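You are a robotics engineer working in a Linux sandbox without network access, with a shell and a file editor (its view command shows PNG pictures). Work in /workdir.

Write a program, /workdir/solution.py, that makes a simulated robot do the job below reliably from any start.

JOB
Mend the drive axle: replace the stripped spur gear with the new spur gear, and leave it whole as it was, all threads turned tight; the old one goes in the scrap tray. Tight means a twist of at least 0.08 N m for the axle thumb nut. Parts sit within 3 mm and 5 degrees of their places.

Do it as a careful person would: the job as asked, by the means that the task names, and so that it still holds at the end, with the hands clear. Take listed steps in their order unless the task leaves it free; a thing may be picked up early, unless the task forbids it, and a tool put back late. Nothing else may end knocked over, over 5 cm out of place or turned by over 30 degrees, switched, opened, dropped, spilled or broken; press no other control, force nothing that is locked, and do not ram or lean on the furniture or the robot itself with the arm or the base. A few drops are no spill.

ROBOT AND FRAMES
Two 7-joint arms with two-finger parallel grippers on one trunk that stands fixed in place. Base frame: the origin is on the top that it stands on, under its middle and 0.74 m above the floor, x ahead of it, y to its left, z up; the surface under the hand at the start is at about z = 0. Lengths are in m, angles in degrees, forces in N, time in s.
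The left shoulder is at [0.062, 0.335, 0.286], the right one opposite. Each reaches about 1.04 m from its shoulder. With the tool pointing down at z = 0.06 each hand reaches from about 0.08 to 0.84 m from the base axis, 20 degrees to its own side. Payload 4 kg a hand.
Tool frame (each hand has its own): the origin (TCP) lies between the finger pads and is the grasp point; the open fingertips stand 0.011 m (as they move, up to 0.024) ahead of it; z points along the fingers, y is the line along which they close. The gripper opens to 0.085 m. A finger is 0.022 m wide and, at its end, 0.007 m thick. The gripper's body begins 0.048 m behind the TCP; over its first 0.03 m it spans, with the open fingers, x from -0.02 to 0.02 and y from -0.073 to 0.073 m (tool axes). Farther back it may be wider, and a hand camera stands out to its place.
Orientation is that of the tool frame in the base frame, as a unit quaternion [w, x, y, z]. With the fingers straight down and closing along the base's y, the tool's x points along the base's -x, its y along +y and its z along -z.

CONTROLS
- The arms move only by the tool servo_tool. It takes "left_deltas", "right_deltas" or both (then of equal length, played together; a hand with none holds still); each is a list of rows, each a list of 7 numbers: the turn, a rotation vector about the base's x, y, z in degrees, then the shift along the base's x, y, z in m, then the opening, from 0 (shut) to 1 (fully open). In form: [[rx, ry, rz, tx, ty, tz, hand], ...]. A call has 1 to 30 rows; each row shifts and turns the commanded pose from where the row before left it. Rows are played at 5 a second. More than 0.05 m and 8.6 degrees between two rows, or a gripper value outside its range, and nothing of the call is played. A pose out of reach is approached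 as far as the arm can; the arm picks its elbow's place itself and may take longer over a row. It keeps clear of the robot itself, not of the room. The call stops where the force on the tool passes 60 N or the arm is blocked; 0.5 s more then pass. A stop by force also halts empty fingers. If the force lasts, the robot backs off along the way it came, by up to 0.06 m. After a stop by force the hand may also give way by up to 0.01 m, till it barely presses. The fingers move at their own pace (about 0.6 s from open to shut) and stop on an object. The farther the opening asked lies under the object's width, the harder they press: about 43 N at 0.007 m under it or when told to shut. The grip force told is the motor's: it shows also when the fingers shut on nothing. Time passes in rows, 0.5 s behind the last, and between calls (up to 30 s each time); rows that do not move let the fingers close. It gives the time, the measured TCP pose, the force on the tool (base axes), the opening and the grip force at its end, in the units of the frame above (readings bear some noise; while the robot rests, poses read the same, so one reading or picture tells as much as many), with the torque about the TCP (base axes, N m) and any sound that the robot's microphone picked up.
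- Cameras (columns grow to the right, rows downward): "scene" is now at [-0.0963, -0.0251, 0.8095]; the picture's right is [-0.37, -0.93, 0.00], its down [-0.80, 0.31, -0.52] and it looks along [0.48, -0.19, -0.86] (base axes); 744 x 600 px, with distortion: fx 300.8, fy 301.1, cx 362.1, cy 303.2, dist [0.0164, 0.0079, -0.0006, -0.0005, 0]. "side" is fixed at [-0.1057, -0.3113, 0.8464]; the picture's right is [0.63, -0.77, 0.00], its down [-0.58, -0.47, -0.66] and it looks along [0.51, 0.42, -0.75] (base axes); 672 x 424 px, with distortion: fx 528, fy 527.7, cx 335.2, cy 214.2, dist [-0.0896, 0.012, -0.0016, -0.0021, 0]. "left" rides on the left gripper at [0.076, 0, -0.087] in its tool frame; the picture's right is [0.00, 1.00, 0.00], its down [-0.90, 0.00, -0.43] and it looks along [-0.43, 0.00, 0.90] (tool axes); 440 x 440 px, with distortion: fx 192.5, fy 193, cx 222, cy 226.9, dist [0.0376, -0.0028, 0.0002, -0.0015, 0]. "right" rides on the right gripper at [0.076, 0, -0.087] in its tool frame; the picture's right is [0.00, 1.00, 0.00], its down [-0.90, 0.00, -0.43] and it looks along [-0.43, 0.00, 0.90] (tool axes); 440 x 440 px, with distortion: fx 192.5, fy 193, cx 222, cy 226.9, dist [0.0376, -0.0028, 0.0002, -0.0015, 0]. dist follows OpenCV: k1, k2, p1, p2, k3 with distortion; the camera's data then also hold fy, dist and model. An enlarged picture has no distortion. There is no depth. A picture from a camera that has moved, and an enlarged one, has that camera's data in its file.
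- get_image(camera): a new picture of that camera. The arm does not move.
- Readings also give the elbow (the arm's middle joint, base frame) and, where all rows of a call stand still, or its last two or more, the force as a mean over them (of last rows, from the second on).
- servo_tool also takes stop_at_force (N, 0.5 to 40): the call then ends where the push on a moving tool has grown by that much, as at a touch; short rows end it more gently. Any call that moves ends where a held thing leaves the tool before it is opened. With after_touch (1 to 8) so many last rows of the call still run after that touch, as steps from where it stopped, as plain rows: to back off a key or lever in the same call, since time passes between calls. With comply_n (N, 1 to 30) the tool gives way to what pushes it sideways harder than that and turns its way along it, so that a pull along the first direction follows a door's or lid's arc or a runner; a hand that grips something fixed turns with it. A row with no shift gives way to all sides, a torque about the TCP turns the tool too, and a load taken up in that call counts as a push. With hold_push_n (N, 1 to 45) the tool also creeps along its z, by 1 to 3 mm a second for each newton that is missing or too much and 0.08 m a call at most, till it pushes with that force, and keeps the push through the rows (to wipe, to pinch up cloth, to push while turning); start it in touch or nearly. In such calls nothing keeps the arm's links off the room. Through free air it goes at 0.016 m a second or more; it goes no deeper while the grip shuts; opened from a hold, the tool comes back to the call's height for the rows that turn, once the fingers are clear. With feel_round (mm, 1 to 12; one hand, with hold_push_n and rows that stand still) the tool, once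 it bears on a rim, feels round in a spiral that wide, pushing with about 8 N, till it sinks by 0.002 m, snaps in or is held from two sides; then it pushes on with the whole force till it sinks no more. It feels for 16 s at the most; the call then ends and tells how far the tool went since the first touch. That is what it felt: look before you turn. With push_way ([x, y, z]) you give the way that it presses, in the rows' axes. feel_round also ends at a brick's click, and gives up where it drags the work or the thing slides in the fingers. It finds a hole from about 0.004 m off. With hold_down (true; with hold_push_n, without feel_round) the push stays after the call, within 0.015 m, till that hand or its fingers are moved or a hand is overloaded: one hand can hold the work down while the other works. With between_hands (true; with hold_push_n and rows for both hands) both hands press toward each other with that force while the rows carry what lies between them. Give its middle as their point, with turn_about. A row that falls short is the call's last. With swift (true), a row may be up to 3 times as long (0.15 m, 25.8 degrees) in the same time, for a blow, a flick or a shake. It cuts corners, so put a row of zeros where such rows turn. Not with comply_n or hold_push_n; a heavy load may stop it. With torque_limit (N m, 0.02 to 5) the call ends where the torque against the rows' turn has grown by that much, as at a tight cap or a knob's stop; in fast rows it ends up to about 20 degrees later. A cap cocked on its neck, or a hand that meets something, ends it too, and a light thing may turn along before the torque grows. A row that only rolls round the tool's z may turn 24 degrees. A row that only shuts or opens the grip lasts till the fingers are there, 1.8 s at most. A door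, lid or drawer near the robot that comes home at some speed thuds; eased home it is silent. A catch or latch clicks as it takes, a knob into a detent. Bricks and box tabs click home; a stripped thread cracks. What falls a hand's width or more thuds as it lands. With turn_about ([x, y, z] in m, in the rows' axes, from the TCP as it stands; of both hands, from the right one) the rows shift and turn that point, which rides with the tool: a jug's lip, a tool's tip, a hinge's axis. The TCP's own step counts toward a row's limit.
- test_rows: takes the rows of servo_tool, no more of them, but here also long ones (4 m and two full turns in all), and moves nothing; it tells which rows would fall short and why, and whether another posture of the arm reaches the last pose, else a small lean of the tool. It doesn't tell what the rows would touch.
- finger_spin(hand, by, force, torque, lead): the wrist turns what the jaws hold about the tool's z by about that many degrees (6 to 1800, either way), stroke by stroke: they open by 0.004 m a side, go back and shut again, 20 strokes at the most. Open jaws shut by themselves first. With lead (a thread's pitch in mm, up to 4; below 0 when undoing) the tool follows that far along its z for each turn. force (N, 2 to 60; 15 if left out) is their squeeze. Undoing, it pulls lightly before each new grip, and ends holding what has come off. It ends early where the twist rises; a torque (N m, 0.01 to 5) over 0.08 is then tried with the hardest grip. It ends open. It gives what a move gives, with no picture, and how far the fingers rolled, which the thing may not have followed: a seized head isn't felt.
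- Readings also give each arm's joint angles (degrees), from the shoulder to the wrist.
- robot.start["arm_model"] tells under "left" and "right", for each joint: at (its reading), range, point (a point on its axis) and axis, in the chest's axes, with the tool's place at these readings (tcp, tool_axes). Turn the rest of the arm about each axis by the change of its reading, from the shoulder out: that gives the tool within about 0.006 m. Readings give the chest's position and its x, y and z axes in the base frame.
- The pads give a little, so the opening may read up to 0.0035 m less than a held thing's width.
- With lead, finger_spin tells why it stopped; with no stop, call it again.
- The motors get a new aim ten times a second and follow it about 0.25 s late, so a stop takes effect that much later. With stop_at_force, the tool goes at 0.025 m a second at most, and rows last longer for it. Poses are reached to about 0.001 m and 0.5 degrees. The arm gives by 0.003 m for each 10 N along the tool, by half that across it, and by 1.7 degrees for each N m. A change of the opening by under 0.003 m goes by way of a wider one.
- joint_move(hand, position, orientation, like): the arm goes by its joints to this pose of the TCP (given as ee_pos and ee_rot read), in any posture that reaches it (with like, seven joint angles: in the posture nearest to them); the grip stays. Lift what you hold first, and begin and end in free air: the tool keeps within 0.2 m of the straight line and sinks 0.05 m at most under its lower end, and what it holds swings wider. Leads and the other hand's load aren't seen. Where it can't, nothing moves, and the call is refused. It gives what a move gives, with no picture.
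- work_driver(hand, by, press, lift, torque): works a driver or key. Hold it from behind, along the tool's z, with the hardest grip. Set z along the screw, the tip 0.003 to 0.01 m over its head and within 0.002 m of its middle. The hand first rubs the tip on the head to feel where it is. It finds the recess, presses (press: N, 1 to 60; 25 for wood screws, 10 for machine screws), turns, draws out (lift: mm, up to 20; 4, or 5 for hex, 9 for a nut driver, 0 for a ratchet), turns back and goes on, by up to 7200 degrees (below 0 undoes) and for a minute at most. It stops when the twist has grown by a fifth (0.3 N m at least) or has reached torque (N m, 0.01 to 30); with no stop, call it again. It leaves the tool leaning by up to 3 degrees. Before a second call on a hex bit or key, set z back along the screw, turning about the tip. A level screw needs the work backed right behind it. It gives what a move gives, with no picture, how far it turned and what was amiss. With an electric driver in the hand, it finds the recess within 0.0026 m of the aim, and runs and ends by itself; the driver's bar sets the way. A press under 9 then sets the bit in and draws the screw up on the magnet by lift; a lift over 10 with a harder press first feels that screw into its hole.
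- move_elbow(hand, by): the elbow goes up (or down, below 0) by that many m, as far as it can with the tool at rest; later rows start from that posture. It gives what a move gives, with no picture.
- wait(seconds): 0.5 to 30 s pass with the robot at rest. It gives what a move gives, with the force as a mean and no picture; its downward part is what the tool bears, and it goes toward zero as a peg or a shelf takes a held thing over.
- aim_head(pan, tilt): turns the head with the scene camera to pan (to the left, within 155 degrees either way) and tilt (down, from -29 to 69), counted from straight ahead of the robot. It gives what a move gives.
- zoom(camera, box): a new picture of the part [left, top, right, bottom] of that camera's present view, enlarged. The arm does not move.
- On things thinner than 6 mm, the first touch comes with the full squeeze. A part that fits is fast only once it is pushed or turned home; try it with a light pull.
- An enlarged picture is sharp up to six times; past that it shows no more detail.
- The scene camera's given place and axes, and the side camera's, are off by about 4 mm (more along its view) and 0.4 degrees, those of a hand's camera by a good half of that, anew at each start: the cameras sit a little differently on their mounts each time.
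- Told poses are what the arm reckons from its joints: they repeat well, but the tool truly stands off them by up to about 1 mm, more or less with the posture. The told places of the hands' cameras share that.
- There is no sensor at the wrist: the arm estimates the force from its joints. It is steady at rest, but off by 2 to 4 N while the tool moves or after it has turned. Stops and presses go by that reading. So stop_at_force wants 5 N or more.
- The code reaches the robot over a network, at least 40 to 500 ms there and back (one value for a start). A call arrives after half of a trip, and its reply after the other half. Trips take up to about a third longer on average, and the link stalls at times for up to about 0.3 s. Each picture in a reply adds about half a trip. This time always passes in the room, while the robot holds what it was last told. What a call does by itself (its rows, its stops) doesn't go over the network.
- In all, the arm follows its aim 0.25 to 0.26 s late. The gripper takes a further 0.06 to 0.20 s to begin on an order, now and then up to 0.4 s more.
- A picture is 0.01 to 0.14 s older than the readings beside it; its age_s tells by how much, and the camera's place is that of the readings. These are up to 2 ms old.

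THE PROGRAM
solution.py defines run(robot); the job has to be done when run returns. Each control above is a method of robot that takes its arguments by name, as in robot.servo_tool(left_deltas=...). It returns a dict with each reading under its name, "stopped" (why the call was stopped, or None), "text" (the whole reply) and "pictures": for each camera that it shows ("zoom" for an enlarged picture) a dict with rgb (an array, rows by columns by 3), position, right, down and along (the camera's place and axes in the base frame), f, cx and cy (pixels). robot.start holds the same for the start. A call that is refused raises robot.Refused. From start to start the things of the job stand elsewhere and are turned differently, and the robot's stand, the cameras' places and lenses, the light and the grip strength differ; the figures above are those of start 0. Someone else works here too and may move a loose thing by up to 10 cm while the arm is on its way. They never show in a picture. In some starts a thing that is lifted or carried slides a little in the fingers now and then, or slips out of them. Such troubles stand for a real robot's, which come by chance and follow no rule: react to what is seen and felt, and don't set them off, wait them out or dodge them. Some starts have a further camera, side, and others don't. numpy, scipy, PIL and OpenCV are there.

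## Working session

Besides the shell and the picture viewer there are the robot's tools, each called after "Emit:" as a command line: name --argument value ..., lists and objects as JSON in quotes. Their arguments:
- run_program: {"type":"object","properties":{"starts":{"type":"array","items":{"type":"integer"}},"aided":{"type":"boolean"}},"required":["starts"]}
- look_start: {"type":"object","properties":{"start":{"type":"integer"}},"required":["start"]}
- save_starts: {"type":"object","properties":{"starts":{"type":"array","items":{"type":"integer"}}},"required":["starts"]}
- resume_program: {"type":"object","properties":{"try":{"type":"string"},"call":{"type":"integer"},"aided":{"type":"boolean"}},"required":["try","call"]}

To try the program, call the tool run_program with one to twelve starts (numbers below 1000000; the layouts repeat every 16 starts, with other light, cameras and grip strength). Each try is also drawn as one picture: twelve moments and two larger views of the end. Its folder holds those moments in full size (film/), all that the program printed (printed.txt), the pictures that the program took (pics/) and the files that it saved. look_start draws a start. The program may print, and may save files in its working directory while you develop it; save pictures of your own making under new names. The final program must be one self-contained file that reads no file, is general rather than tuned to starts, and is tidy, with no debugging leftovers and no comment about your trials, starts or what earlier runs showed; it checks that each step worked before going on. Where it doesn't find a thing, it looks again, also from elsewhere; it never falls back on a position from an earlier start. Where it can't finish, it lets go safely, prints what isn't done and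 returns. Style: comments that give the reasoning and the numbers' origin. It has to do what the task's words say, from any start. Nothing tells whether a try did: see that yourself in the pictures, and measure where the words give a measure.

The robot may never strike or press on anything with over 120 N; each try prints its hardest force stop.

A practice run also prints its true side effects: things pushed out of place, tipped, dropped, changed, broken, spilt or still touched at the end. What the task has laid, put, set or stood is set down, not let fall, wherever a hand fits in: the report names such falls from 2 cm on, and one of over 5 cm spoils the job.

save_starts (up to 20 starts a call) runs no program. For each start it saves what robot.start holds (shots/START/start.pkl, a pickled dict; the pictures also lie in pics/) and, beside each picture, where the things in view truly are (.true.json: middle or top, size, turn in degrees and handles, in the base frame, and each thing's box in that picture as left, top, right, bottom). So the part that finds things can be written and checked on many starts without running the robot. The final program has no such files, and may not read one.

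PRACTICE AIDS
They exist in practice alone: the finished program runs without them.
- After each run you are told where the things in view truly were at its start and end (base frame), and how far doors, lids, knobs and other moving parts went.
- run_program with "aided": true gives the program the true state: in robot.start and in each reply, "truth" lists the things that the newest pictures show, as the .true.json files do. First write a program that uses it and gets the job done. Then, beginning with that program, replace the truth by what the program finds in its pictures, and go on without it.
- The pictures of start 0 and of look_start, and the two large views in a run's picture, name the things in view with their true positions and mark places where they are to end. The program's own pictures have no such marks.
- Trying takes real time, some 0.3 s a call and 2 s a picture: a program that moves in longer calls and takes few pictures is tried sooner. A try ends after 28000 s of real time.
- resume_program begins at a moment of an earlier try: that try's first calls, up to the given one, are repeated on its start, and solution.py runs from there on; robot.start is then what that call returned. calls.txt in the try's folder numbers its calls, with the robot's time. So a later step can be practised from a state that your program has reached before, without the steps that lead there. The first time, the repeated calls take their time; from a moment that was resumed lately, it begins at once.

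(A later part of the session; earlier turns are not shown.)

```bash
cd /workdir; sed -n 1,330p src/50_job.py
```

```text
# ---------------------------------------------------------------- the job

# width: the opening that holds a part; waist: how high over its foot the pads bear;
# depth: how far the fingertips reach past that, which keeps them just off what lies beneath.
Grip = namedtuple("Grip", "width waist depth")
# seat: the height of its foot on the axle; lying: its tilt once it has fallen over.
Part = namedtuple("Part", "name shape seat lying grip")
NUT = Part("thumb nut", NUT_SHAPE, 0.1166, 90, Grip(0.0173, 0.0067, 0.0057))
CONE = Part("thrust cone", CONE_SHAPE, 0.102, 90, Grip(0.0157, 0.006, 0.0016))
WHEEL = Part("foam wheel", WHEEL_SHAPE, 0.072, 90, Grip(0.0517, 0.017, 0.010))
HUB = Part("drive hub", HUB_SHAPE, 0.060, 118, Grip(0.0175, 0.0075, 0.003))
OLD_GEAR = Part("stripped gear", GEAR_SHAPE, 0.050, 22, Grip(0.0477, 0.005, 0.004))
NEW_GEAR = OLD_GEAR._replace(name="new gear")
FLANGE = Grip(0.0277, 0.0015, 0.003)  # a fallen hub's flange would be in the way of any other grip

TIP = 0.126  # the top of the shaft
THREAD_START = 0.121  # the nut's foot rests here, over the shaft's plain end, before it is turned
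PITCH = 0.8  # mm, an M5 thread
TIGHT = 0.16  # N m: twice what is asked, and less than makes the fingers slip round the nut
PALM = 0.048
HALF_FINGER = 0.011
RIGHTS_ITSELF = 30  # let go with no more tilt than this, each part drops onto its foot
TWISTS = range(-120, 121, 15)
LEANS = (-40, -24, -12, 0, 12, 24, 40, 54)  # further than the outer two, camera or wrist would meet the bench
PLAY = 0.014  # the fingers open this much wider than a part


class Job:
    def __init__(self, robot):
        self.robot = robot
        self.arms = [Arm(robot, "left"), Arm(robot, "right")]
        self.arm = None
        self.head, self.head_error = robot.start["pictures"]["scene"], np.zeros(3)
        self.axle = self.tray = self.bench = self.lost_at = None
        self.loose = {}  # where each part that is off the axle was last seen
        self.spins = {}  # how the holes of the gear and of the wheel stood on the axle
        self.held = self.hold = None  # the part in the hand, and its pose in the tool's axes
        self.square = False  # whether it sits well enough to go onto the shaft
        self.chosen, self.shunned = None, []  # the latest planned pose of the tool, and those that failed

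    # Looking about

    def overview(self, point, radius):
        local = camera_pose(self.head).inverse().place(point)
        view = View(enlarge(self.robot, "scene", self.head, local, radius))
        view.eye = view.eye + self.head_error
        return view

    def survey(self, *solids):
        view = self.overview(self.axle.origin, 0.38)
        self.tray = spot_tray(view) or self.tray
        centre = self.axle.origin
        top = 0.062 if WHEEL in (self.held, *self.loose) else 0.108
        solids = [*solids, drum(centre, 0.064, 0, 0.004), drum(centre, 0.036, 0, 0.032),
                  drum(centre, 0.027, 0, top), drum(centre, 0.009, 0, TIP)]
        self.bench = Bench(view, solids + ([tray_corners(self.tray)] if self.tray else []), self.arms)
        return self.bench

    def view_from_above(self, point):
        """A wide picture with the hand's camera (it stands 0.076 m out) right over a point."""
        arm = self.arm
        axes = attitude(arm.outward(point))
        reach = np.clip(apart(point, arm.shoulder) - 0.076, 0.3, 0.62)
        arm.travel(Pose(axes, at(arm.shoulder + reach * axes[:, 0], 0.22)))
        return arm.look(at(point, 0), 0.24)

    def find_axle(self):
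        for pan in (None, 0, -35, 35):
            if pan is not None:
                self.robot.aim_head(pan=pan, tilt=60)
                self.head = self.robot.get_image(camera="scene")["pictures"]["scene"]
            view = self.overview(turn(Z, pan or 0) @ X * 0.3, 0.38)
            rests = spins(AXLE_SHAPE, Pose(UPRIGHT, 0 * Z), 10)
            fits = scan(AXLE_SHAPE, view, rests, lambda pose: True)
            if fits and fits[0].match > 0.6:
                return fits[0].pose
            if pan is None:
                for arm in self.arms:
                    arm.park()
        raise Trouble("the axle is not to be seen")

    def prepare(self):
        """Find the axle, choose the arm, and gauge that hand's camera on the axle."""
        rough = self.axle = self.find_axle()
        self.survey()
        # With the fingers down, an arm works well from 0.32 to 0.62 m off its shoulder.
        self.arm, idle = sorted(self.arms, key=lambda arm: max(abs(apart(arm.shoulder, rough.origin) - 0.47), 0.15))
        idle.park()
        above = self.over_axle(0.26)
        joints = self.arm.posture(above)
        if joints is None or not self.arm.take_posture(joints, above):
            self.arm.travel(above)
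        self.calibrate()
        self.head_error = self.head_error + self.axle.origin - rough.origin

    def over_axle(self, z=TRAVEL, twist=0.0):
        return Pose(attitude(self.arm.outward(self.axle.origin) + twist), at(self.axle.origin, z))

    def calibrate(self):
        """The axle stands still while the hand turns over it: that gives it and the camera's mount."""
        arm, views, seen = self.arm, [], []
        arm.fingers(WIDEST)
        arm.mount = np.zeros(6)
        mark = 0.11 * Z
        for z, twist, back in ((0.22, 0, 0), (TRAVEL, 0, 0.06), (0.16, 70, 0), (0.16, -70, 0), (0.16, 0, 0)):
            pose = self.over_axle(z, twist)
            arm.move(pose.shifted(-back * pose.axes[:, 0]))
            arm.rest()
            view = arm.look(self.axle.origin + mark, 0.045)
            fit = locate(AXLE_SHAPE, view, self.axle, 0.025, rise=3)
            if fit.match < 0.4:
                raise Trouble("the hand's camera does not show the axle")
            views.append(view)
            seen.append(view.told.inverse().place(fit.pose.origin + mark))
            self.axle = fit.pose.at_height(0)
        spread = np.array([2, 2, 3, 0.3, 0.3, 0.3])

        def misses(x):
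            found = [view.correct(x[:6]).eye + view.axes @ point for view, point in zip(views, seen)]
            return np.r_[0.2 * x[:6] / spread, ((found - self.axle.origin - mark) / MM - at(x[6:], 0)).ravel()]

        first = np.r_[least_squares(misses, np.zeros(8)).x, 0]

        def place(x):
            for view in views:
                view.correct((first + x)[:6])
            return Pose(self.axle.axes @ turn(Z, x[8]), self.axle.origin + at((first + x)[6:8], 0) * MM)

        fit, x = refine(AXLE_SHAPE, views, place, [*spread, 3, 3, 5])
        if fit.match < 0.3:
            raise Trouble("the pictures of the axle do not agree")
        arm.mount = (first + x)[:6]
        last = locate(AXLE_SHAPE, views[-1], fit.pose, 2 * MM).pose
        self.axle = Pose(UPRIGHT, at(last.origin, 0))

    def on_axle(self, part):
        """The pose of a part on the shaft, at whatever height; None if it is not there."""
        arm = self.arm
        arm.travel(self.over_axle())
        arm.fingers(WIDEST)
        arm.rest()
        shape = stacked([(part.shape, part.seat)], [(SHAFT_SHAPE, 0)])
        view = arm.look(at(self.axle.origin, (part.seat + TIP + part.shape.height) / 2), part.shape.radius + 0.02)
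        poses = [pose for lift in np.arange(0, TIP - part.seat, 2 * MM)
                 for pose in spins(shape, self.axle.at_height(lift), 5)]
        pose = max(poses, key=lambda pose: view.sweep(shape, pose, 4)[0])
        fit = refine(shape, [view], lambda x: Pose(turn(Z, x[3]) @ pose.axes, pose.origin + x[:3] * MM),
                     [0.3, 0.3, 3, 5])[0]
        lift = self.lift_of(view, fit.pose.origin + (part.seat + part.shape.height) * Z) - part.seat - part.shape.height
        LOG("on_axle", part.name, round(fit.match, 2), (fit.pose.origin - self.axle.origin) / MM, round(lift / MM, 2))
        return Pose(fit.pose.axes, at(self.axle.origin, part.seat + lift)) if fit.match > 0.48 else None

    def lift_of(self, view, point):
        """The height at which the line of sight to a point passes the axle."""
        ray, gap = point - view.eye, self.axle.origin - view.eye
        return view.eye[2] + ray[2] * (ray[:2] @ gap[:2]) / (ray[:2] @ ray[:2])

    def views_about(self, point):
        """Wide pictures, one after the other: the head's, then the hand's from over several places."""
        yield self.overview(point, 0.2)
        yield self.overview(self.axle.origin, 0.38)
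        yield self.view_from_above(point)
        for bearing in (0, 90, 270, 180):
            way = turn(Z, heading(self.axle.origin) + bearing) @ X
            yield self.view_from_above(self.axle.origin + way * (0.2 if bearing % 180 else 0.04))

    def floor_at(self, point):
        return at(point, TRAY_FLOOR if self.tray and in_tray(self.tray, point) else 0)

    def sightings(self, part):
        """The places on the bench where wide pictures seem to show a part, as they turn up."""
        centre = self.loose.get(part, self.lost_at or self.axle).origin
        self.arm.travel(self.over_axle(0.26))
        bench = self.survey()
        shape = FAR_GEAR_SHAPE if part.shape is GEAR_SHAPE else part.shape
        taken = [middle_of(other.shape, pose) for other, pose in self.loose.items() if other is not part]
        for view in self.views_about(at(centre, 0)):
            def likely(pose):
                middle = middle_of(shape, pose)
                free = all(apart(middle, point) > 0.012 for point in taken) and apart(middle, self.axle.origin) > 0.025
                return free and bench.unknown[cells(middle)] < 0.1 and has_colour(part, view, pose)

            fits = scan(shape, view, rests(part, 0 * Z, 30), likely)
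            LOG("search", part.name, [(round(f.match, 2), (f.pose.origin / MM).round(), round(tilt_of(f.pose.axes))) for f in fits[:3]])
            if fits and fits[0].match > 0.6:
                taken.append(middle_of(shape, fits[0].pose))
                yield fits[0].pose
        raise Trouble(f"the {part.name} is not to be seen")

    def find(self, part):
        self.loose[part] = next(self.sightings(part))

    def find_tray(self):
        for view in self.views_about(self.tray.origin if self.tray else self.axle.origin):
            tray = spot_tray(view)
            if tray:
                self.tray = tray
                return
        raise Trouble("the scrap tray is not to be seen")

    def study(self, part, poses):
        """Which of these poses, and just where, a close look shows a part in; None if in none."""
        shape = FAR_GEAR_SHAPE if part.shape is GEAR_SHAPE else part.shape
        self.arm.rest()
        view = self.arm.look(middle_of(shape, poses[0]), shape.radius + 0.022)
        best = {}
        for pose, _ in slide_to_match(shape, view, poses, 0.015):
            best.setdefault(round(tilt_of(pose.axes)), []).append(pose)
        fits = [locate(part.shape, view, pose, 3 * MM, lean=5 if 0 < tilt < 45 else 0.01)
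                for tilt, ranked in best.items() for pose in ranked[:3 if tilt % 180 else 1]]
        LOG("pick", part.name, [(round(f.match, 2), round(tilt_of(f.pose.axes)), round(heading(f.pose.axes[:, 2]))) for f in fits])
        # Standing is the likeliest, so it wins a close decision.
        fit = max(fits, key=lambda fit: fit.match + 0.04 * (tilt_of(fit.pose.axes) < 0.5))
        return fit.pose if fit.match > 0.45 else None

    # Gripping

    def choose(self, plans, opening):
        """The first pose of the cheapest plan (cost, tool poses) that has room and is within reach."""
        arm, points, reached = self.arm, hand_points(opening), {}

        def cost(tool):
            crowding = self.bench.crowding(tool, points) / MM
            failed = sum(apart(tool.origin, other.origin) < 0.02 and np.linalg.norm(rotvec(tool.axes @ other.axes.T)) < 25
                         for other in self.shunned)
            return crowding + 4 * max(crowding - 8, 0) + (arm.twist(tool) / 60) ** 2 + 6 * failed

        def reachable(tool):
            if id(tool) not in reached:
                reached[id(tool)] = abs(arm.twist(tool)) < 130 and all(
                    arm.posture(pose) is not None for pose in (tool, tool.at_height(TRAVEL)))
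            return reached[id(tool)]

        for _, tools in sorted(plans, key=lambda plan: plan[0] + sum(map(cost, plan[1]))):
            if all(map(reachable, tools)):
                LOG("choose", round(_, 1), [(round(arm.twist(t)), round(lean_of(t.axes[2])), round(self.bench.crowding(t, points) / MM, 1)) for t in tools])
                self.chosen = tools[0]
                return tools[0]
        raise Trouble("the place is out of reach")

    def reach_down(self, tool, clear):
        """Down to a pose: briskly till clear above it, then feeling the way."""
        arm = self.arm
        arm.descend(tool.shifted(clear * Z))
        arm.settle()
        if arm.lower(tool.origin[2]) and arm.aim.origin[2] > tool.origin[2] + 4 * MM:
            raise Trouble("something is in the fingers' way")

    def grip(self, part, pose, grip):
        self.arm.fingers(grip.width - 0.01)
        if abs(self.arm.opening - grip.width) > 3 * MM:
            raise Trouble(f"the fingers missed the {part.name}")
        self.held, self.hold = part, self.arm.tool.inverse().then(pose)
        self.square = tilt_of(self.hold.axes) > 172
        self.loose.pop(part, None)

    def carried(self):
        return self.arm.tool.then(self.hold)

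    def check_hold(self):
        """See how the part now sits in the fingers; it may have slid."""
        arm, shape = self.arm, self.held.shape
        if not arm.gripping:
            raise Trouble(f"the {self.held.name} slipped out")
        view = arm.look(middle_of(shape, self.carried()), shape.radius + 0.014)
        expected = view.tool.then(self.hold)
        fit, leaning = (locate(shape, view, expected, 8 * MM, rise=3, lean=lean) for lean in (0.01, 4))
        # A single picture tells a lean to about 2 degrees only; less than that is left alone.
        if tilt_of(expected.axes.T @ leaning.pose.axes) > 2.5 and leaning.match > fit.match:
            fit = leaning
        LOG("hold", self.held.name, round(fit.match, 2), view.tool.inverse().then(fit.pose).origin / MM, "was", self.hold.origin / MM, "axis", np.degrees((view.tool.axes.T @ leaning.pose.axes)[:2, 2]), fit is leaning)
        if fit.match > 0.4:
            self.hold = view.tool.inverse().then(fit.pose)
        self.square = fit.match > 0.4 and tilt_of(self.hold.axes) > 168

    def release(self):
        self.arm.fingers(self.arm.opening + PLAY)
        self.held = None
        self.arm.rise()

    def pull_off(self, part, pose):
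        """Draw a part up and off the shaft."""
        arm = self.arm
        self.spins.setdefault(part.shape, heading(pose.axes[:, 0]))
        if part is NUT:
            self.unscrew(pose)
        else:
            tool = self.gear_grasp(part, pose) if part.shape is GEAR_SHAPE else grasp(part.grip, pose, arm.outward(pose.origin))
            arm.fingers(part.grip.width + PLAY)
            arm.travel(tool)
            self.reach_down(tool, part.shape.height + 4 * MM)
            arm.settle()
            self.grip(part, pose, part.grip)
        if arm.move(arm.aim.shifted(max(TIP + 8 * MM - self.carried().origin[2], MM) * Z), 5 * MM, 25):
            raise Trouble(f"the {part.name} sticks on the axle")

    def gear_grasp(self, part, pose):
        """Upright, the palm would meet the shaft before the fingers were round the gear.

        Leaning by 24 degrees, it passes 0.01 m beside it.  The same lean must do in the tray.
        """
        self.survey().clear(pose.origin, 0.05)
        self.bench.clear(self.tray.origin, 0.05)
        plans = []
        for lean in (24, -24):
            here, there = ([grasp(part.grip, place, self.arm.outward(place.origin) + twist, lean) for twist in TWISTS]
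                           for place in (pose, self.tray.at_height(0.01)))
            plans += [(lean < 0, (first, second)) for first in here for second in there]
        return self.choose(plans, part.grip.width + PLAY)

    def bench_grasp(self, part, pose):
        """The grip and the tool's pose for a loose part: one that lets it be stood up, if need be."""
        tilt = tilt_of(pose.axes)
        grip = FLANGE if part is HUB and tilt > 45 else part.grip
        floor = self.floor_at(pose.origin)[2] + (grip.waist - grip.depth if tilt < 5 else MM)
        yaws = [self.arm.outward(pose.origin) + twist for twist in TWISTS]
        if 5 < tilt < 175:
            yaws = [heading(pose.axes[:, 2]), heading(-pose.axes[:, 2])]
        plans = []
        for yaw in yaws:
            for lean in LEANS:
                tool = grasp(grip, pose, yaw, lean, floor)
                needed = lean_of(pose.axes[:, 2] @ tool.axes)
                short = abs(needed - np.clip(needed, LEANS[0], LEANS[-1]))
                cost = short / 3 if short <= RIGHTS_ITSELF else 25 + max(short - part.lying, 0)
                plans.append((cost + (abs(lean) + abs(needed)) / 6 + (lean / 40) ** 2, [tool]))
        return grip, self.choose(plans, grip.width + PLAY)
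```

```bash
cd /workdir; sed -n 331,630p src/50_job.py; cat dev/shim.py dev/probe_drop.py dev/p.py dev/build.py; ls runs/012_start14 | grep state
```

```text
    def pick_up(self, part, pose):
        """Take a part from the bench, looking again at each stage in case it has been moved."""
        arm, shape = self.arm, part.shape
        place = self.floor_at(middle_of(shape, pose))
        self.survey(pose.place(shape.hull)).clear(place, shape.radius + 0.01)
        _, above = self.bench_grasp(part, Pose(UPRIGHT, place))
        arm.fingers(part.grip.width + 2 * PLAY)
        arm.travel(above)
        arm.descend(above.shifted((0.045 + shape.radius) * Z))
        pose = self.study(part, rests(part, place, 15))
        if pose is None:
            return False
        self.loose[part] = pose
        grip, tool = self.bench_grasp(part, pose)
        arm.fingers(grip.width + PLAY)
        if np.linalg.norm(rotvec(tool.axes @ above.axes.T)) > 20:
            arm.travel(tool)
        clear = np.ptp(pose.place(shape.hull)[:, 2]) + 4 * MM
        arm.descend(tool.shifted(clear * Z))
        seen = self.study(part, [pose])
        if seen is None:
            return False
        self.reach_down(tool.shifted(at(middle_of(shape, seen) - middle_of(shape, pose), 0)), clear)
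        self.grip(part, seen, grip)
        arm.move(arm.aim.shifted(0.015 * Z), 0.01)
        return True

    def fetch(self, part):
        """Get a part into the hand from wherever it is."""
        if self.held is part or (part in self.loose and self.pick_up(part, self.loose[part])):
            return
        pose = None if part in self.loose else self.on_axle(part)
        if pose:
            return self.pull_off(part, pose)
        for pose in self.sightings(part):
            if self.pick_up(part, pose):
                return

    # Putting

    def standing_lean(self):
        """The tool's lean at which the held part is upright."""
        return lean_of(self.hold.axes[:, 2])

    def laying(self, point, twist, lean):
        """The tool's pose at which the held part, or a finger beside it, comes to bear at a point."""
        axes = attitude(self.arm.outward(point) + twist, lean)
        tool = resting(self.held.shape, axes @ self.hold.axes, point).then(self.hold.inverse())
        corner = tool.origin[2] + fingertip(self.arm.opening) * axes[2, 2] - HALF_FINGER * abs(axes[2, 0])
        return tool.shifted(max(point[2] - corner, 0) * Z)

    def set_down(self, tool):
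        """Lower the held part till it bears, and only then let go."""
        arm, part = self.arm, self.held
        arm.descend(tool.shifted(0.036 * Z))
        if not arm.lower(tool.origin[2] - 0.012) or arm.aim.origin[2] > tool.origin[2] + 0.012:
            raise Trouble(f"the {part.name} does not come to rest")
        if not arm.gripping:
            raise Trouble(f"the {part.name} slipped out")
        self.loose[part] = self.carried()
        self.release()

    def free_spots(self, radius, count):
        """Places on bare bench, near the axle but clear of all that is tall, each with its cost."""
        bench = self.survey()
        cost = 30 * (distances(self.axle.origin) + 30 * np.maximum(radius + 0.035 - bench.room, 0)
                     + 4 * np.maximum(0.09 - depth_in(bench.heights < 0.1), 0)
                     + 4 * np.maximum(np.abs(distances(self.arm.shoulder) - 0.48) - 0.14, 0))
        for _ in range(count):
            cell = np.unravel_index(np.argmin(cost), cost.shape)
            yield cost[cell], GRID[cell]
            cost[distances(GRID[cell]) < 0.04] = np.inf

    def set_aside(self, part):
        """Stand a part on the bench.  One that cannot be turned that far at once is laid on its side."""
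        self.fetch(part)
        self.check_hold()
        needed = self.standing_lean()
        on_side = abs(needed - np.clip(needed, LEANS[0], LEANS[-1])) > RIGHTS_ITSELF + 5
        lean = np.clip(needed - on_side * math.copysign(part.lying, needed), LEANS[0], LEANS[-1])
        plans = []
        for cost, spot in self.free_spots(part.shape.radius, 4 if self.square else 14):
            for twist in TWISTS:
                tool = self.laying(spot, twist, lean)
                plans.append((cost + 20 * on_side, [tool]))
                if on_side:  # it should point where the hand has room to lean over it next
                    laid = tool.then(self.hold)
                    plans += [(cost, [tool, grasp(part.grip, laid, heading(way * laid.axes[:, 2]), -40 * way, MM)])
                              for way in (1, -1)]
        tool = self.choose(plans, self.arm.opening + PLAY)
        self.arm.travel(tool)
        self.set_down(tool)

    def scrap(self, part):
        """Lay a part in the middle of the scrap tray, unless it lies there already."""
        arm = self.arm
        if part in self.loose and self.scrapped():
            return
        self.fetch(part)
        self.check_hold()
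        self.find_tray()
        self.survey().clear(self.tray.origin, 0.05)
        tool = self.choose([(abs(off), [self.laying(at(self.tray.origin, TRAY_FLOOR), twist, self.standing_lean() + off)])
                            for twist in TWISTS for off in (0, -10, 10, -20, 20)], arm.opening + PLAY)
        arm.travel(tool)
        arm.rest()
        tray = spot_tray(arm.look(self.tray.origin, 0.18), self.carried().place(part.shape.hull))
        if tray is None:
            raise Trouble("the scrap tray is no longer there")
        tool, self.tray = tool.shifted(tray.origin - self.tray.origin), tray
        arm.travel(tool)
        self.set_down(tool)
        if not self.scrapped():
            raise Trouble(f"the {part.name} does not lie in the tray")

    def scrapped(self):
        tray = spot_tray(self.view_from_above(self.tray.origin))
        if tray is None:
            self.find_tray()
        self.tray = tray or self.tray
        fit = locate(FAR_GEAR_SHAPE, self.arm.look(self.tray.origin, 0.08), self.tray.at_height(TRAY_FLOOR), 0.04)
        LOG("scrapped", round(fit.match, 2), self.tray.inverse().place(fit.pose.origin) / MM)
        return fit.match > 0.45 and in_tray(self.tray, fit.pose.origin, 0.018)

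    def presenting(self, foot):
        """The tool's pose that has the held part upright at a point, with its holes as they were."""
        axes = attitude(self.arm.outward(foot), self.standing_lean())
        shape = self.held.shape
        if shape.period:
            axes = turn(Z, wrap(self.spins[shape] - heading(axes @ self.hold.axes[:, 0]), shape.period)) @ axes
        return Pose(axes, foot - axes @ self.hold.origin)

    def slide_on(self, level):
        """Lower the held part over the shaft till its foot is at this level."""
        arm, part = self.arm, self.held
        start = at(self.axle.origin, TIP + 8 * MM)
        arm.travel(self.presenting(start))
        for _ in range(2):
            self.check_hold()
            if not self.square:
                raise Trouble(f"the {part.name} sits askew in the fingers")
            arm.move(self.presenting(start), 0.01)
            arm.settle()
        # The palm must stay over the shaft's tip, so a gear slides the last few millimetres alone.
        lowest = TIP - PALM + 1.5 * MM
        for _ in range(5):
            arm.lower(max(lowest, arm.tool.origin[2] + level - 6 * MM - self.carried().origin[2]))
            self.check_hold()
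            LOG("slide_on", part.name, round((self.carried().origin[2] - level) / MM, 1), (self.carried().origin - self.axle.origin)[:2] / MM)
            if self.carried().origin[2] < level + 2.5 * MM or arm.tool.origin[2] < lowest + 1.5 * MM:
                return
            arm.feel()
        raise Trouble(f"the {part.name} does not go onto the axle")

    def mount(self, part):
        """Put a part on the axle, and see that it sits at its height."""
        for _ in range(5):
            self.fetch(part)
            if self.square:
                break
            self.set_aside(part)
        else:
            raise Trouble(f"the {part.name} cannot be stood up")
        self.slide_on(THREAD_START if part is NUT else part.seat)
        self.release()
        pose = self.on_axle(part)
        if part is NUT:
            self.screw_on(pose)
        elif pose is None or pose.origin[2] > part.seat + 2.5 * MM:
            raise Trouble(f"the {part.name} is not seated")

    # The thread

    def reach_nut(self, pose, twist):
        """Set the open fingers round the nut, with the wrist turned back by half a stroke."""
        if pose is None:
            raise Trouble("the nut is not on the axle")
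        self.arm.fingers(NUT.grip.width + PLAY)
        self.reach_down(grasp(NUT.grip, pose, self.arm.outward(pose.origin) + twist), NUT_SHAPE.height + 3 * MM)
        self.arm.settle()

    def unscrew(self, pose):
        """Turn the nut (it has about six turns of thread) till it comes away in the fingers."""
        arm = self.arm
        for _ in range(8):
            self.reach_nut(pose, -60)
            hold = arm.tool.inverse().then(pose)
            if "come off" in arm.spin(-900, lead=-PITCH, force=25):
                return self.grip(NUT, arm.tool.then(hold), NUT.grip)
            pose = self.on_axle(NUT)
        raise Trouble("the nut does not come off")

    def screw_on(self, pose):
        """Run the nut down.  It is tight once it sits at its height and twice resists the torque."""
        resisted = 0
        for _ in range(9):
            self.reach_nut(pose, 60)
            stopped = self.arm.spin(90 if resisted else 900, lead=PITCH, force=20, torque=TIGHT)
            resisted = resisted + 1 if "torque" in stopped else 0
            pose = self.on_axle(NUT)
            if resisted == 2:
                if pose is None or pose.origin[2] > NUT.seat + 1.5 * MM:
                    raise Trouble("the nut jams before it is home")
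                return
        raise Trouble("the nut does not become tight")

    # The whole

    def recover(self):
        """Get clear after a trouble; a part that is still in the fingers stays there."""
        arm = self.arm
        if arm is None:
            return
        self.shunned += [self.chosen] if self.chosen else []
        arm.rest()
        if self.held and not arm.gripping:
            self.held, self.lost_at = None, arm.tool
        if self.held is None:
            arm.fingers(arm.opening + PLAY / 2)
        arm.rise()

    def persist(self, step, *parts):
        for left in range(5, -1, -1):
            try:
                if left < 5:
                    self.recover()
                return step(*parts)
            except (Trouble, self.robot.Refused) as trouble:
                if not left:
                    raise
                print(f"Trying again: {trouble}.")

    def steps(self):
        return [("find the axle", self.prepare), ("find the new gear", self.find, NEW_GEAR),
                ("find the scrap tray", self.find_tray),
                *((f"take off the {part.name}", self.set_aside, part) for part in (NUT, CONE, WHEEL, HUB)),
                ("lay the stripped gear in the scrap tray", self.scrap, OLD_GEAR),
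                *((f"put on the {part.name}", self.mount, part) for part in (NEW_GEAR, HUB, WHEEL, CONE, NUT))]


def lean_of(up):
    """The lean at which this direction, given in the tool's axes, points up."""
    return math.degrees(math.atan2(up[0], -up[2]))


def grasp(grip, pose, yaw, lean=0.0, floor=-1.0):
    """The tool's pose for gripping a part, with no corner of a finger under the height floor."""
    axes = attitude(yaw, lean)
    waist = pose.place(grip.waist * Z)
    sine, cosine, room = abs(axes[2, 0]), -axes[2, 2], waist[2] - floor
    # Short of room, first reach less deep, then take the part nearer to the pads' low corner.
    depth = min(grip.depth, max((room - HALF_FINGER * sine) / cosine, 2.5 * MM))
    aside = np.clip(HALF_FINGER - (room - depth * cosine) / sine, 0, HALF_FINGER - 2 * MM) if lean else 0.0
    tips = waist + depth * axes[:, 2] + math.copysign(aside, lean) * axes[:, 0]
    tips[2] = max(tips[2], floor + HALF_FINGER * sine)
    return Pose(axes, tips - fingertip(grip.width) * axes[:, 2])


def rests(part, point, step):
    """The ways a part can lie at a point: upright, fallen over in any direction, or upside down."""
    ways = [pose.axes for pose in spins(part.shape, Pose(UPRIGHT, point), step / 3)]
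    ways += [turn(Z, yaw) @ turn(Y, part.lying) for yaw in range(0, 360, step)]
    if part.shape is not GEAR_SHAPE:
        ways.append(turn(Y, 180))
    return [resting(part.shape, axes, point) for axes in ways]


def has_colour(part, view, pose):
    """Whether a wide picture has the part's colour there, judged against the bench's grey."""
    mask = cover(view, [pose.place(part.shape.hull)])
    if not mask.any():
        return False
    red, green, blue = (np.median(view.rgb[mask > 0], axis=0) + 5) / (np.median(view.rgb[::8, ::8], axis=(0, 1)) + 5)
    if part is NUT:
        return red > 1.8 * max(green, blue)
    if part is HUB:
        return blue > 1.4 * green
    grey = max(red, green, blue) < 1.5 * min(red, green, blue)
    return {NEW_GEAR: grey and green > 0.7, OLD_GEAR: green < 0.7, WHEEL: blue < 0.5, CONE: grey}[part]


def run(robot):
    job = Job(robot)
    steps = job.steps()
    try:
        while steps:
            LOG("=====", steps[0][0])
            job.persist(*steps[0][1:])
            steps.pop(0)
        job.arm.travel(job.over_axle(0.28))
        print("The axle is mended and the stripped gear lies in the scrap tray.")
    except (Trouble, robot.Refused) as trouble:
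        print(f"Stopped, as {trouble}. Not done: {'; '.join(step[0] for step in steps)}.")

# ---- dev shim
import sys,pickle,traceback,time
np.set_printoptions(precision=2,suppress=True,linewidth=220)
_log=None
def LOG(*a):
    print(*a,file=_log or sys.stdout)
class Proxy:
    def __init__(s,r): s._r=r;s.start=r.start;s.Refused=r.Refused;s.last=r.start;s.n=0;s.truth={};s.job=None
    def __getattr__(s,name):
        def call(**kw):
            s.n+=1
            try: r=getattr(s._r,name)(**kw)
            except s.Refused as e: LOG('  !REFUSED',name,e);s.n-=1;raise
            h=s.job.arm.side if s.job and s.job.arm else 'left'
            if name=='zoom':
                z=dict(r['pictures']['zoom']);z['camera']=kw['camera'];z['truth']=r.get('truth')
                z['state']={k:v for k,v in s.last.items() if k not in('pictures','arm_model')}
                j=s.job
                if j and j.arm: z['mount']=j.arm.mount;z['axle']=tuple(j.axle);z['head_error']=j.head_error
                who=sys._getframe(3).f_code.co_name
                z['rgb']=None;pickle.dump(z,open(f'v{s.n:03d}_{who}.pkl','wb'));cv2.imwrite(f'v{s.n:03d}_{who}.png',r['pictures']['zoom']['rgb'][:,:,::-1])
                LOG(f'  #{s.n} zoom',kw['camera'],who)
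                for o in r.get('truth') or []:
                    if 'centre' in o:
                        t=(o['centre'],o.get('yaw'),o.get('tilt'))
                        if s.truth.get(o['name'])!=t and any(k in o['name'] for k in('gear','hub','wheel','cone','axle','tray')): LOG('      TRUE',o['name'],*t)
                        s.truth[o['name']]=t
            elif 'clock' in r:
                s.last=r;h=kw.get('hand',h)
                extra=[l for l in r['text'].split('\n') if not l.startswith(('clock','left_','right_','chest','head','stopped')) and 'joints allow' not in l]
                fr=sys._getframe(1);who=fr.f_code.co_name if fr.f_code.co_name!='play' else fr.f_back.f_code.co_name
                LOG(f'  #{s.n} {who} t',r['clock'],np.array(r[h+'_ee_pos'])*1000,'F',r[h+'_contact_force'],'o',r[h+'_opening'],'g',r[h+'_grasp_force'],'j',np.round(r[h+'_joint angles']).astype(int),'|',(r['stopped'] or '')[:150],[e[:200] for e in extra] or '')
            return r
        return call
_run=run;_init=Job.__init__
def _init2(self,robot): _init(self,robot);robot.job=self
Job.__init__=_init2
_print=print
def print(*a,**k):
    _print(*a,**k)
    if 'file' not in k and _log: _print('PRINT',*a,file=_log)
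def run(robot):
    global _log
    _log=open('log.txt','w',buffering=1)
    try: _run(Proxy(robot))
    except Exception: print(traceback.format_exc()[-900:])
_persist=Job.persist;_steps=Job.steps;RESUME=None
_P=[NUT,CONE,WHEEL,HUB,OLD_GEAR,NEW_GEAR]
def _t(p): return None if p is None else (p.axes.tolist(),p.origin.tolist())
def _u(p): return None if p is None else Pose(np.array(p[0]),np.array(p[1]))
def _persist2(j,step,*parts):
    j.k=getattr(j,'k',-1)+1
    if j.arm:
        st=dict(k=j.k,side=j.arm.side,mount=j.arm.mount.tolist(),he=j.head_error.tolist(),axle=_t(j.axle),tray=_t(j.tray),
            loose={p.name:_t(v) for p,v in j.loose.items()},spins={p.name:j.spins[p.shape] for p in _P if p.shape in j.spins})
        open(f'state{j.k:02d}_call{j.robot.n}.py','w').write(f'RESUME={st!r}\nRESUME["n"]={j.robot.n}\n')
    return _persist(j,step,*parts)
def _steps2(j):
    s=_steps(j);r=RESUME
    if not r: return s
    j.k=r['k']-1;j.arm=[a for a in j.arms if a.side==r['side']][0];j.arm.mount=np.array(r['mount']);j.head_error=np.array(r['he']);j.axle=_u(r['axle']);j.tray=_u(r['tray'])
    j.arm.grip=min(j.arm.opening,WIDEST);j.robot.n=r['n']+4
    for p in _P:
        if p.name in r['loose']: j.loose[p]=_u(r['loose'][p.name])
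        if p.name in r['spins']: j.spins[p.shape]=r['spins'][p.name]
    j.survey()
    return s[r['k']:]
Job.persist=_persist2;Job.steps=_steps2;_run2=run
def run(robot):
    if RESUME:
        r=robot.wait(seconds=0.5);r['pictures']={c:robot.get_image(camera=c)['pictures'][c] for c in('left','right','scene')}
        r['arm_model']=robot.start.get('arm_model') or ARM_MODEL;robot.start=r
    _run2(robot)
ARM_MODEL={'left': {'at': [17.08, 8.26, -21.79, 82.94, 2.95, 89.14, 140.94], 'range': [[-175.0, 175.0], [-126.0, 126.0], [-175.0, 175.0], [2.0, 145.0], [-175.0, 175.0], [-117.0, 117.0], [-175.0, 175.0]], 'point': [[0.06, 0.33, -0.1283], [0.0616, 0.3351, 0.0], [0.0923, 0.3324, 0.2082], [0.1172, 0.3185, 0.4168], [0.2759, 0.1833, 0.4149], [0.3585, 0.1169, 0.4137], [0.3588, 0.1161, 0.2463]], 'axis': [[0.0, 0.0, -1.0], [0.2937, 0.9559, 0.0], [0.1373, -0.0422, 0.9896], [0.6238, 0.7798, -0.0533], [0.7805, -0.6251, -0.0107], [0.6251, 0.7805, -0.0018], [0.0022, -0.0041, -1.0]], 'slides': [False, False, False, False, False, False, False], 'tcp': [0.3591, 0.1155, 0.1042], 'tool_axes': [[-1.0, -0.0064, -0.0022], [-0.0064, 1.0, -0.0041], [0.0022, -0.0041, -1.0]]}, 'right': {'at': [-11.24, 16.89, -46.0, 85.71, 12.12, 82.5, 144.77], 'range': [[-175.0, 175.0], [-126.0, 126.0], [-175.0, 175.0], [2.0, 145.0], [-175.0, 175.0], [-117.0, 117.0], [-175.0, 175.0]], 'point': [[0.06, -0.33, -0.1283], [0.059, -0.3353, 0.0], [0.1177, -0.3534, 0.2013], [0.1742, -0.3602, 0.404], [0.3398, -0.2361, 0.3783], [0.4256, -0.1756, 0.3645], [0.4256, -0.1753, 0.1971]], 'axis': [[0.0, 0.0, 1.0], [0.195, 0.9808, 0.0], [-0.2849, 0.0566, -0.9569], [-0.5397, 0.8155, 0.209], [-0.8112, -0.5701, 0.1297], [-0.5749, 0.8182, 0.0008], [-0.0002, -0.0011, 1.0]], 'slides': [False, False, False, False, False, False, False],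 'tcp': [0.4256, -0.1751, 0.055], 'tool_axes': [[-1.0, 0.0023, -0.0002], [0.0023, 1.0, 0.0011], [0.0002, 0.0011, -1.0]]}}
_steps3=Job.steps
def _drop(j,part,lean,z):
    for _ in range(5):
        j.fetch(part)
        if j.square: break
        j.set_aside(part)
    spot=next(j.free_spots(0.04,1))[1];a=j.arm
    tool=j.choose([(0,[j.laying(spot,t,lean).shifted(z*Z)]) for t in TWISTS],0.06)
    a.travel(tool);a.move(tool);a.fingers(a.opening+0.02);j.held=None;j.lost_at=a.tool;a.rest();a.rest();LOG('DROPPED',part.name,a.tool.origin)
def _right(j,part):
    for _ in range(5):
        j.fetch(part);sq=j.square
        j.set_aside(part)
        if sq: return
def _steps4(j):
    _steps3(j);out=[]
    for p,l,z in DROPS: out+=[('drop '+p.name,lambda *a:_drop(j,*a),p,l,z),('right '+p.name,lambda p:_right(j,p),p)]
    return out
Job.steps=_steps4
DROPS=[(CONE,54,0.07),(HUB,54,0.12),(NUT,54,0.07),(WHEEL,62,0.04)]
import glob,sys,re
s=''.join(open(f).read() for f in sorted(glob.glob('/workdir/src/*.py')))
if 'final' in sys.argv: s=re.sub(r'(?m)^\s*LOG\(.*\n','',s) if 0 else ''.join(l for l in s.splitlines(True) if not l.lstrip().startswith('LOG('))
else:
    s+=open('/workdir/dev/shim.py').read()
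    for f in sys.argv[1:]: s+='\n'+open(f).read()
open('/workdir/solution.py','w').write(s);compile(s,'solution.py','exec');print(s.count('\n'),'lines')
state01_call21.py
state02_call27.py
state03_call28.py
state04_call79.py
state05_call101.py
state06_call121.py
state07_call151.py
state08_call182.py
state09_call213.py
state10_call266.py
state11_call301.py
state12_call332.py
```

Emit:
resume_program --try "012_start14" --call 182 --aided true

```text
start 14: the program ran to its end; ended at 656 s after 114 calls; force stops 1, the hardest at 60 N; side effects: none; picture: runs/013_start14/film.png
truly, at the start (base frame, m): new spur gear middle [0.317, -0.078, 0.005], turned -38.0 degrees; foam wheel middle [0.175, 0.005, 0.089], turned -45.0 degrees; thrust cone middle [0.175, 0.005, 0.109], turned -45.0 degrees; axle thumb nut middle [0.175, 0.005, 0.122], turned -45.0 degrees; stripped spur gear middle [0.175, 0.005, 0.055], turned -45.0 degrees; scrap top [0.124, -0.085, 0.004], turned 37.0 degrees; drive axle leaflet middle [0.34, 0.172, 0.133], turned -44.0 degrees; blue pit towel middle [0.585, -0.386, 0.021], its own corners [[0.533, -0.385, 0.001], [0.574, -0.498, 0.002], [0.695, -0.284, 0.001], [0.517, -0.302, 0.001]], 26% lying open; folded club t-shirt middle [0.362, -0.547, 0.031], turned -44.0 degrees; folded club t-shirt middle [0.361, -0.542, 0.01], turned -46.0 degrees
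truly, at the end (base frame, m): new spur gear middle [0.317, -0.078, 0.005], turned -38.0 degrees; drive hub middle [0.294, -0.003, 0.01], turned -28.0 degrees; foam wheel middle [0.017, -0.154, 0.017], turned -67.0 degrees; thrust cone middle [0.197, -0.297, 0.008], turned -15.0 degrees; axle thumb nut middle [0.253, -0.135, 0.006], turned -157.0 degrees; stripped spur gear middle [0.124, -0.086, 0.009], turned -100.0 degrees; scrap top [0.124, -0.085, 0.004], turned 37.0 degrees; scrap tray middle [0.124, -0.085, 0.013], turned 37.0 degrees; drive axle leaflet middle [0.259, 0.147, 0.133], turned -25.0 degrees; folded club t-shirt middle [0.362, -0.547, 0.031], turned -44.0 degrees; upper wishbone middle [-0.082, 0.266, 0.004], turned -49.0 degrees; cross brace middle [-0.041, 0.341, 0.004], turned -40.0 degrees; folded club t-shirt middle [0.361, -0.542, 0.01], turned -46.0 degrees
Trying again: the arm did not get there (out of reach).
Trying again: the arm did not get there (stopped in row 5 (left hand): the held thing left the tool; the commanded pose is now the measured one).
Trying again: the place is out of reach.
Trying again: the arm did not get there (stopped in row 2 (left hand): the held thing left the tool; the commanded pose is now the measured one).
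Trying again: the place is out of reach.
Stopped, as the arm did not get there (stopped in row 6 (left hand): the force on the tool passed its limit at 60 N (the readings are from after the stop); the commanded pose is now the measured one). Not done: drop thrust cone; right thrust cone; drop drive hub; right drive hub; drop thumb nut; right thumb nut; drop foam wheel; right foam wheel.
```

```bash
cd /workdir; cat dev/lg.sh; cut -c1-260 runs/013_start14/log.txt | grep -v " rest t\| settle t" | head -120
```

```text
#!/bin/bash
# lg.sh run pattern before after count
grep -v " rest t\| settle t\| zoom \|^tray" runs/$1/log.txt | sed 's/ j \[[^]]*\]//; s/; the commanded pose.*//; s/stopped in row/row/; s/(left hand): //; s/the force on the tool changed by as much as was asked/TOUCH/; s/  */ /g' | grep -m${5:-1} -B${3:-10} -A${4:-5} "$2" | cut -c1-${W:-170}
  #187 zoom scene survey
      TRUE new spur gear [0.317, -0.078, 0.005] -38.0 0
      TRUE drive hub [0.294, -0.003, 0.01] -28.0 0
      TRUE foam wheel [0.017, -0.154, 0.017] -67.0 0
      TRUE thrust cone [0.201, -0.173, 0.007] -48.0 0
      TRUE axle thumb nut [0.253, -0.135, 0.006] -157.0 0
      TRUE stripped spur gear [0.124, -0.086, 0.009] -100.0 0
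      TRUE scrap tray [0.124, -0.085, 0.013] 37.0 0
      TRUE drive axle leaflet [0.34, 0.172, 0.133] -44.0 0
tray 0.5 None
===== drop thrust cone
  #188 zoom scene survey
tray 0.5 None
choose 0.0 [(-45, 0, 0.0)]
  #190 move t 495.7 [ 200.5 -172.7  178.4] F [1.4, -1.1, -0.9] o 0.0435 g 0.1 j [70 36 -8 81  6 64 40] |  
  #191 move t 497.2 [ 200.7 -172.5   82. ] F [-1.1, -1.2, -0.8] o 0.0435 g 0.1 j [70 43 -7 88  6 50 40] |  
  #193 zoom left study
pick thrust cone [(0.85, 0, -114), (0.61, 180, 67), (0.29, 90, 163), (0.35, 90, 177), (0.46, 90, -39)]
choose 0.0 [(-60, 0, 0.0)]
  #195 move t 501.1 [ 201.6 -172.8   46.5] F [0.3, -0.7, -0.1] o 0.0297 g 0.0 j [ 68  46 -10  89  11  45  51] |  
  #197 zoom left study
pick thrust cone [(0.89, 0, -114)]
  #198 move t 503.2 [ 200.7 -173.3   46.2] F [0.2, -1.0, -0.9] o 0.0297 g 0.1 j [ 68  46 -10  89  11  45  51] |  
  #202 move t 509.3 [ 200.5 -173.2   27.3] F [1.2, -0.5, -0.4] o 0.0297 g 0.0 j [ 68  48 -10  90  11  43  51] |  
  #204 move t 511.8 [ 200.5 -173.4   43.3] F [0.2, 0.4, -1.7] o 0.0156 g 42.4 j [ 68  47 -11  89  11  45  51] |  
  #205 zoom scene survey
      TRUE thrust cone [0.201, -0.173, 0.022] -48.0 0
tray 0.55 [126. -86.   0.]
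choose 0 [(109, 54, 0.0)]
  #206 move t 514.8 [ 200.9 -173.1  177.8] F [0.5, -1.7, -0.3] o 0.0156 g 43.1 j [ 66  36 -14  81   9  64  53] |  
  #207 move t 517.8 [ 54.4 -34.5 177.6] F [0.4, 0.2, 0.3] o 0.0156 g 42.6 j [103   5   9 136  17  15 -27] |  ["left hand out of reach, approached as far as the arm can: row 10 (row 10: the arm would meet the robot's body; short by 0.006 m and 2.0 degrees)"]
PRINT Trying again: the arm did not get there (out of reach).
  #209 zoom scene survey
      TRUE thrust cone [0.056, -0.044, 0.156] 6.0 25
tray 0.5 None
choose 0 [(-31, 54, 0.0)]
  #210 move t 522.2 [ 121.2 -104.7  177.7] F [0.8, 1.0, -0.1] o 0.0057 g 0.0 j [ 51  16 -29 135  14  -4   0] | stopped in row 5 (left hand): the held thing left the tool; the commanded pose is now the measured one ['heard: thud']
PRINT Trying again: the arm did not get there (stopped in row 5 (left hand): the held thing left the tool; the commanded pose is now the measured one).
  #213 move t 526.7 [175.1   5.9 178. ] F [1.2, -1.5, -1.2] o 0.0123 g 0.0 j [ 54  16 -20 116   7  49  -7] |  
  #216 zoom left on_axle
      TRUE thrust cone [0.197, -0.297, 0.008] -15.0 90
on_axle thrust cone 0.15 [ 0.42 -0.02  0.35] 0.06
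  #217 move t 530.8 [175.1   5.2 259.8] F [0.5, 0.6, -1.3] o 0.0852 g 0.0 j [ 52   9 -21 106   4  65  -4] |  
  #218 zoom scene survey
tray 0.51 [126. -86.   0.]
  #219 zoom scene views_about
search thrust cone [(0.72, array([258.,   1.,   8.]), 90), (0.7, array([ 110., -334.,    8.]), 90), (0.65, array([-12., -31.,   8.]), 90)]
  #220 zoom scene survey
tray 0.51 [126. -86.   0.]
choose 4.1 [(0, -12, 0.0)]
  #222 move t 538.4 [257.6  -1.2 177.5] F [0.2, -0.8, -0.6] o 0.0435 g 0.1 j [ 49  28 -15  97   7  68  -7] |  
  #223 move t 539.8 [257.1  -0.9  83.6] F [0.7, -1.6, -0.9] o 0.0435 g 0.0 j [ 50  37 -13 103  10  53  -9] |  
  #225 zoom left study
pick thrust cone [(0.51, 90, -136), (0.55, 90, 43), (0.28, 90, 16), (0.15, 180, 36), (0.14, 0, -146)]
choose 44.1 [(-74, -12, 52.9)]
  #227 move t 544.1 [257.4  -1.1 178.2] F [-0.1, -0.6, -1.8] o 0.0297 g 0.0 j [ 49  28 -15  97   7  68  -7] |  
  #228 move t 546.8 [231.6   0.6 177.9] F [0.1, -1.3, -1.4] o 0.0297 g 0.0 j [ 48  24 -32 108  27  61  43] |  
  #229 move t 548.6 [230.7   0.4  49.8] F [-0.7, -1.2, 0.2] o 0.0297 g 0.1 j [ 56  38 -22 116  38  41  30] |  
  #231 zoom left study
pick thrust cone [(0.25, 90, 43)]
  #232 zoom scene views_about
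search thrust cone [(0.71, array([115., 329.,   8.]), 90), (0.65, array([229., -38.,   8.]), 90), (0.64, array([ 19., -17.,   8.]), 90)]
  #233 zoom scene survey
tray 0.5 None
PRINT Trying again: the place is out of reach.
  #236 move t 557.7 [231.3   1.1 178.2] F [0.7, -1.6, -2.5] o 0.0363 g 0.1 j [ 48  24 -31 108  26  60  44] |  
  #237 zoom scene survey
tray 0.51 [126. -86.   0.]
choose 14.3 [(29, -40, 13.0)]
  #239 move t 564.4 [241.3   0.8 177.4] F [-0.1, -2.0, -1.4] o 0.0435 g 0.2 j [ 46  45  -8  78  -9  94 -20] |  
  #240 move t 568.8 [242.    1.   82.9] F [-1.2, 0.5, -0.5] o 0.0435 g 0.0 j [ 47  53  -8  82  -8  83 -18] |  
  #242 zoom left study
pick thrust cone [(0.3, 90, 44), (0.2, 90, -134), (0.31, 90, 27), (0.26, 180, -60), (0.18, 0, 179)]
  #243 move t 571.8 [241.3   1.  178.8] F [0.0, -0.7, -1.1] o 0.0435 g 0.1 j [ 46  45  -8  79  -8  94 -20] |  
  #244 move t 574.5 [173.4   6.  259.7] F [-0.1, 0.6, 0.7] o 0.0435 g 0.0 j [ 54   9 -19 107   3  65  -3] |  
  #245 zoom scene survey
tray 0.52 [126. -86.   0.]
  #246 zoom scene views_about
search thrust cone [(0.73, array([383., -55.,   8.]), 90), (0.65, array([ 409., -135.,    8.]), 90), (0.64, array([ 66., -32.,   8.]), 90)]
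  #247 zoom scene survey
tray 0.52 [126. -86.   0.]
choose 0.0 [(-30, 0, 0.0)]
  #249 move t 582.3 [383.4 -46.5 177.3] F [-0.2, 1.7, 0.0] o 0.0435 g 0.1 j [ 42  33 -12  87   8  61  24] |  
  #250 move t 583.7 [383.2 -46.4  81.5] F [-0.1, 0.4, 0.5] o 0.0435 g 0.1 j [ 42  41 -11  94  10  47  22] |  
  #252 zoom left study
pick thrust cone [(0.21, 90, -167), (0.21, 90, 11), (0.15, 90, -29), (0.18, 0, 31), (0.16, 180, 34)]
  #253 zoom scene views_about
search thrust cone [(0.73, array([615.,  96.,   8.]), 90), (0.65, array([ 18., -18.,   8.]), 90), (0.63, array([470., -31.,   8.]), 90)]
  #254 zoom scene survey
tray 0.51 [126. -86.   0.]
choose 19.8 [(91, 54, 691.2)]
  #256 move t 591.1 [383.1 -46.2 177.7] F [0.9, 1.0, -0.3] o 0.0435 g 0.1 j [ 41  33 -13  87   8  61  23] |  
  #257 move t 596.9 [600.8  70.  182.9] F [-7.0, -26.5, 7.6] o 0.0456 g 4.3 j [  66   69   56   53    2   84 -100] |  
  #258 move t 598.0 [602.8  82.1 223.8] F [-6.1, -9.5, -6.2] o 0.0456 g 0.0 j [ 66  65  56  52   4  86 -97] |  
  #259 take_posture t 601.8 [602.8  82.  225.5] F [-6.1, -8.2, 0.0] o 0.0456 g 3.0 j [  47   58    1   51   47   97 -119] |  
  #260 move t 603.0 [602.3  79.2 201.9] F [-1.7, -3.0, 0.8] o 0.0459 g 0.2 j [  48   60    2   52   47   95 -122] | stopped in row 2 (left hand): the held thing left the tool; the commanded pose is now the measured one 
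PRINT Trying again: the arm did not get there (stopped in row 2 (left hand): the held thing left the tool; the commanded pose is now the measured one).
  #263 zoom scene survey
      TRUE drive axle leaflet [0.33, 0.131, 0.133] -21.0 0
tray 0.51 [126. -86.   0.]
choose 0.0 [(45, 0, 0.6)]
  #265 move t 612.0 [236.2   6.3 176.8] F [0.0, 1.9, 0.5] o 0.0435 g 0.1 j [ 28  24 -44 111  20  54 -64] |  ['the left upper arm leant on something, up to 27 N']
  #266 move t 613.5 [236.5   5.5  81.1] F [-0.8, 0.9, 0.8] o 0.0435 g 0.0 j [ 36  34 -34 118  30  38 -73] |  
  #268 zoom left study
      TRUE drive axle leaflet [0.256, 0.146, 0.133] -24.0 0
pick thrust cone [(0.41, 90, 44), (0.29, 90, -135), (0.26, 90, 28), (0.33, 180, 164), (0.13, 0, -27)]
  #269 move t 616.4 [236.5   5.7 177.7] F [0.5, 2.2, -1.0] o 0.0435 g 0.0 j [ 28  24 -44 110  20  54 -64] |  
  #270 move t 618.4 [175.3   7.6 259.2] F [1.0, 1.6, -0.9] o 0.0435 g 0.0 j [ 20  18 -65 105  18  68 -19] |  
  #271 move t 619.2 [175.2   7.4 227. ] F [-0.8, 1.6, 2.3] o 0.0435 g 0.0 j [ 23  21 -62 109  21  63 -22] |  
  #272 take_posture t 622.7 [174.3   4.8 228.3] F [0.5, 2.8, -0.8] o 0.0435 g 0.1 j [ 68  10  -2 111   1  59  -1] |  
  #273 move t 623.5 [174.7   4.2 260.3] F [-0.7, 1.7, 0.2] o 0.0435 g 0.1 j [ 68   8  -3 107   0  65   0] |  
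  #274 zoom scene survey
      TRUE drive axle leaflet [0.259, 0.147, 0.133] -25.0 0
tray 0.51 [126. -86.   0.]
  #275 zoom scene views_about
search thrust cone [(0.7, array([388., -56.,   8.]), 90), (0.62, array([ 67., -32.,   8.]), 90), (0.59, array([316., -49.,   8.]), 90)]
  #276 zoom scene survey
tray 0.51 [126. -86.   0.]
choose 0.0 [(-30, 0, 0.0)]
  #278 move t 630.7 [389.9 -49.3 177.1] F [0.1, 2.2, 0.8] o 0.0435 g 0.0 j [50 33  2 86 -1 61 32] |  
```

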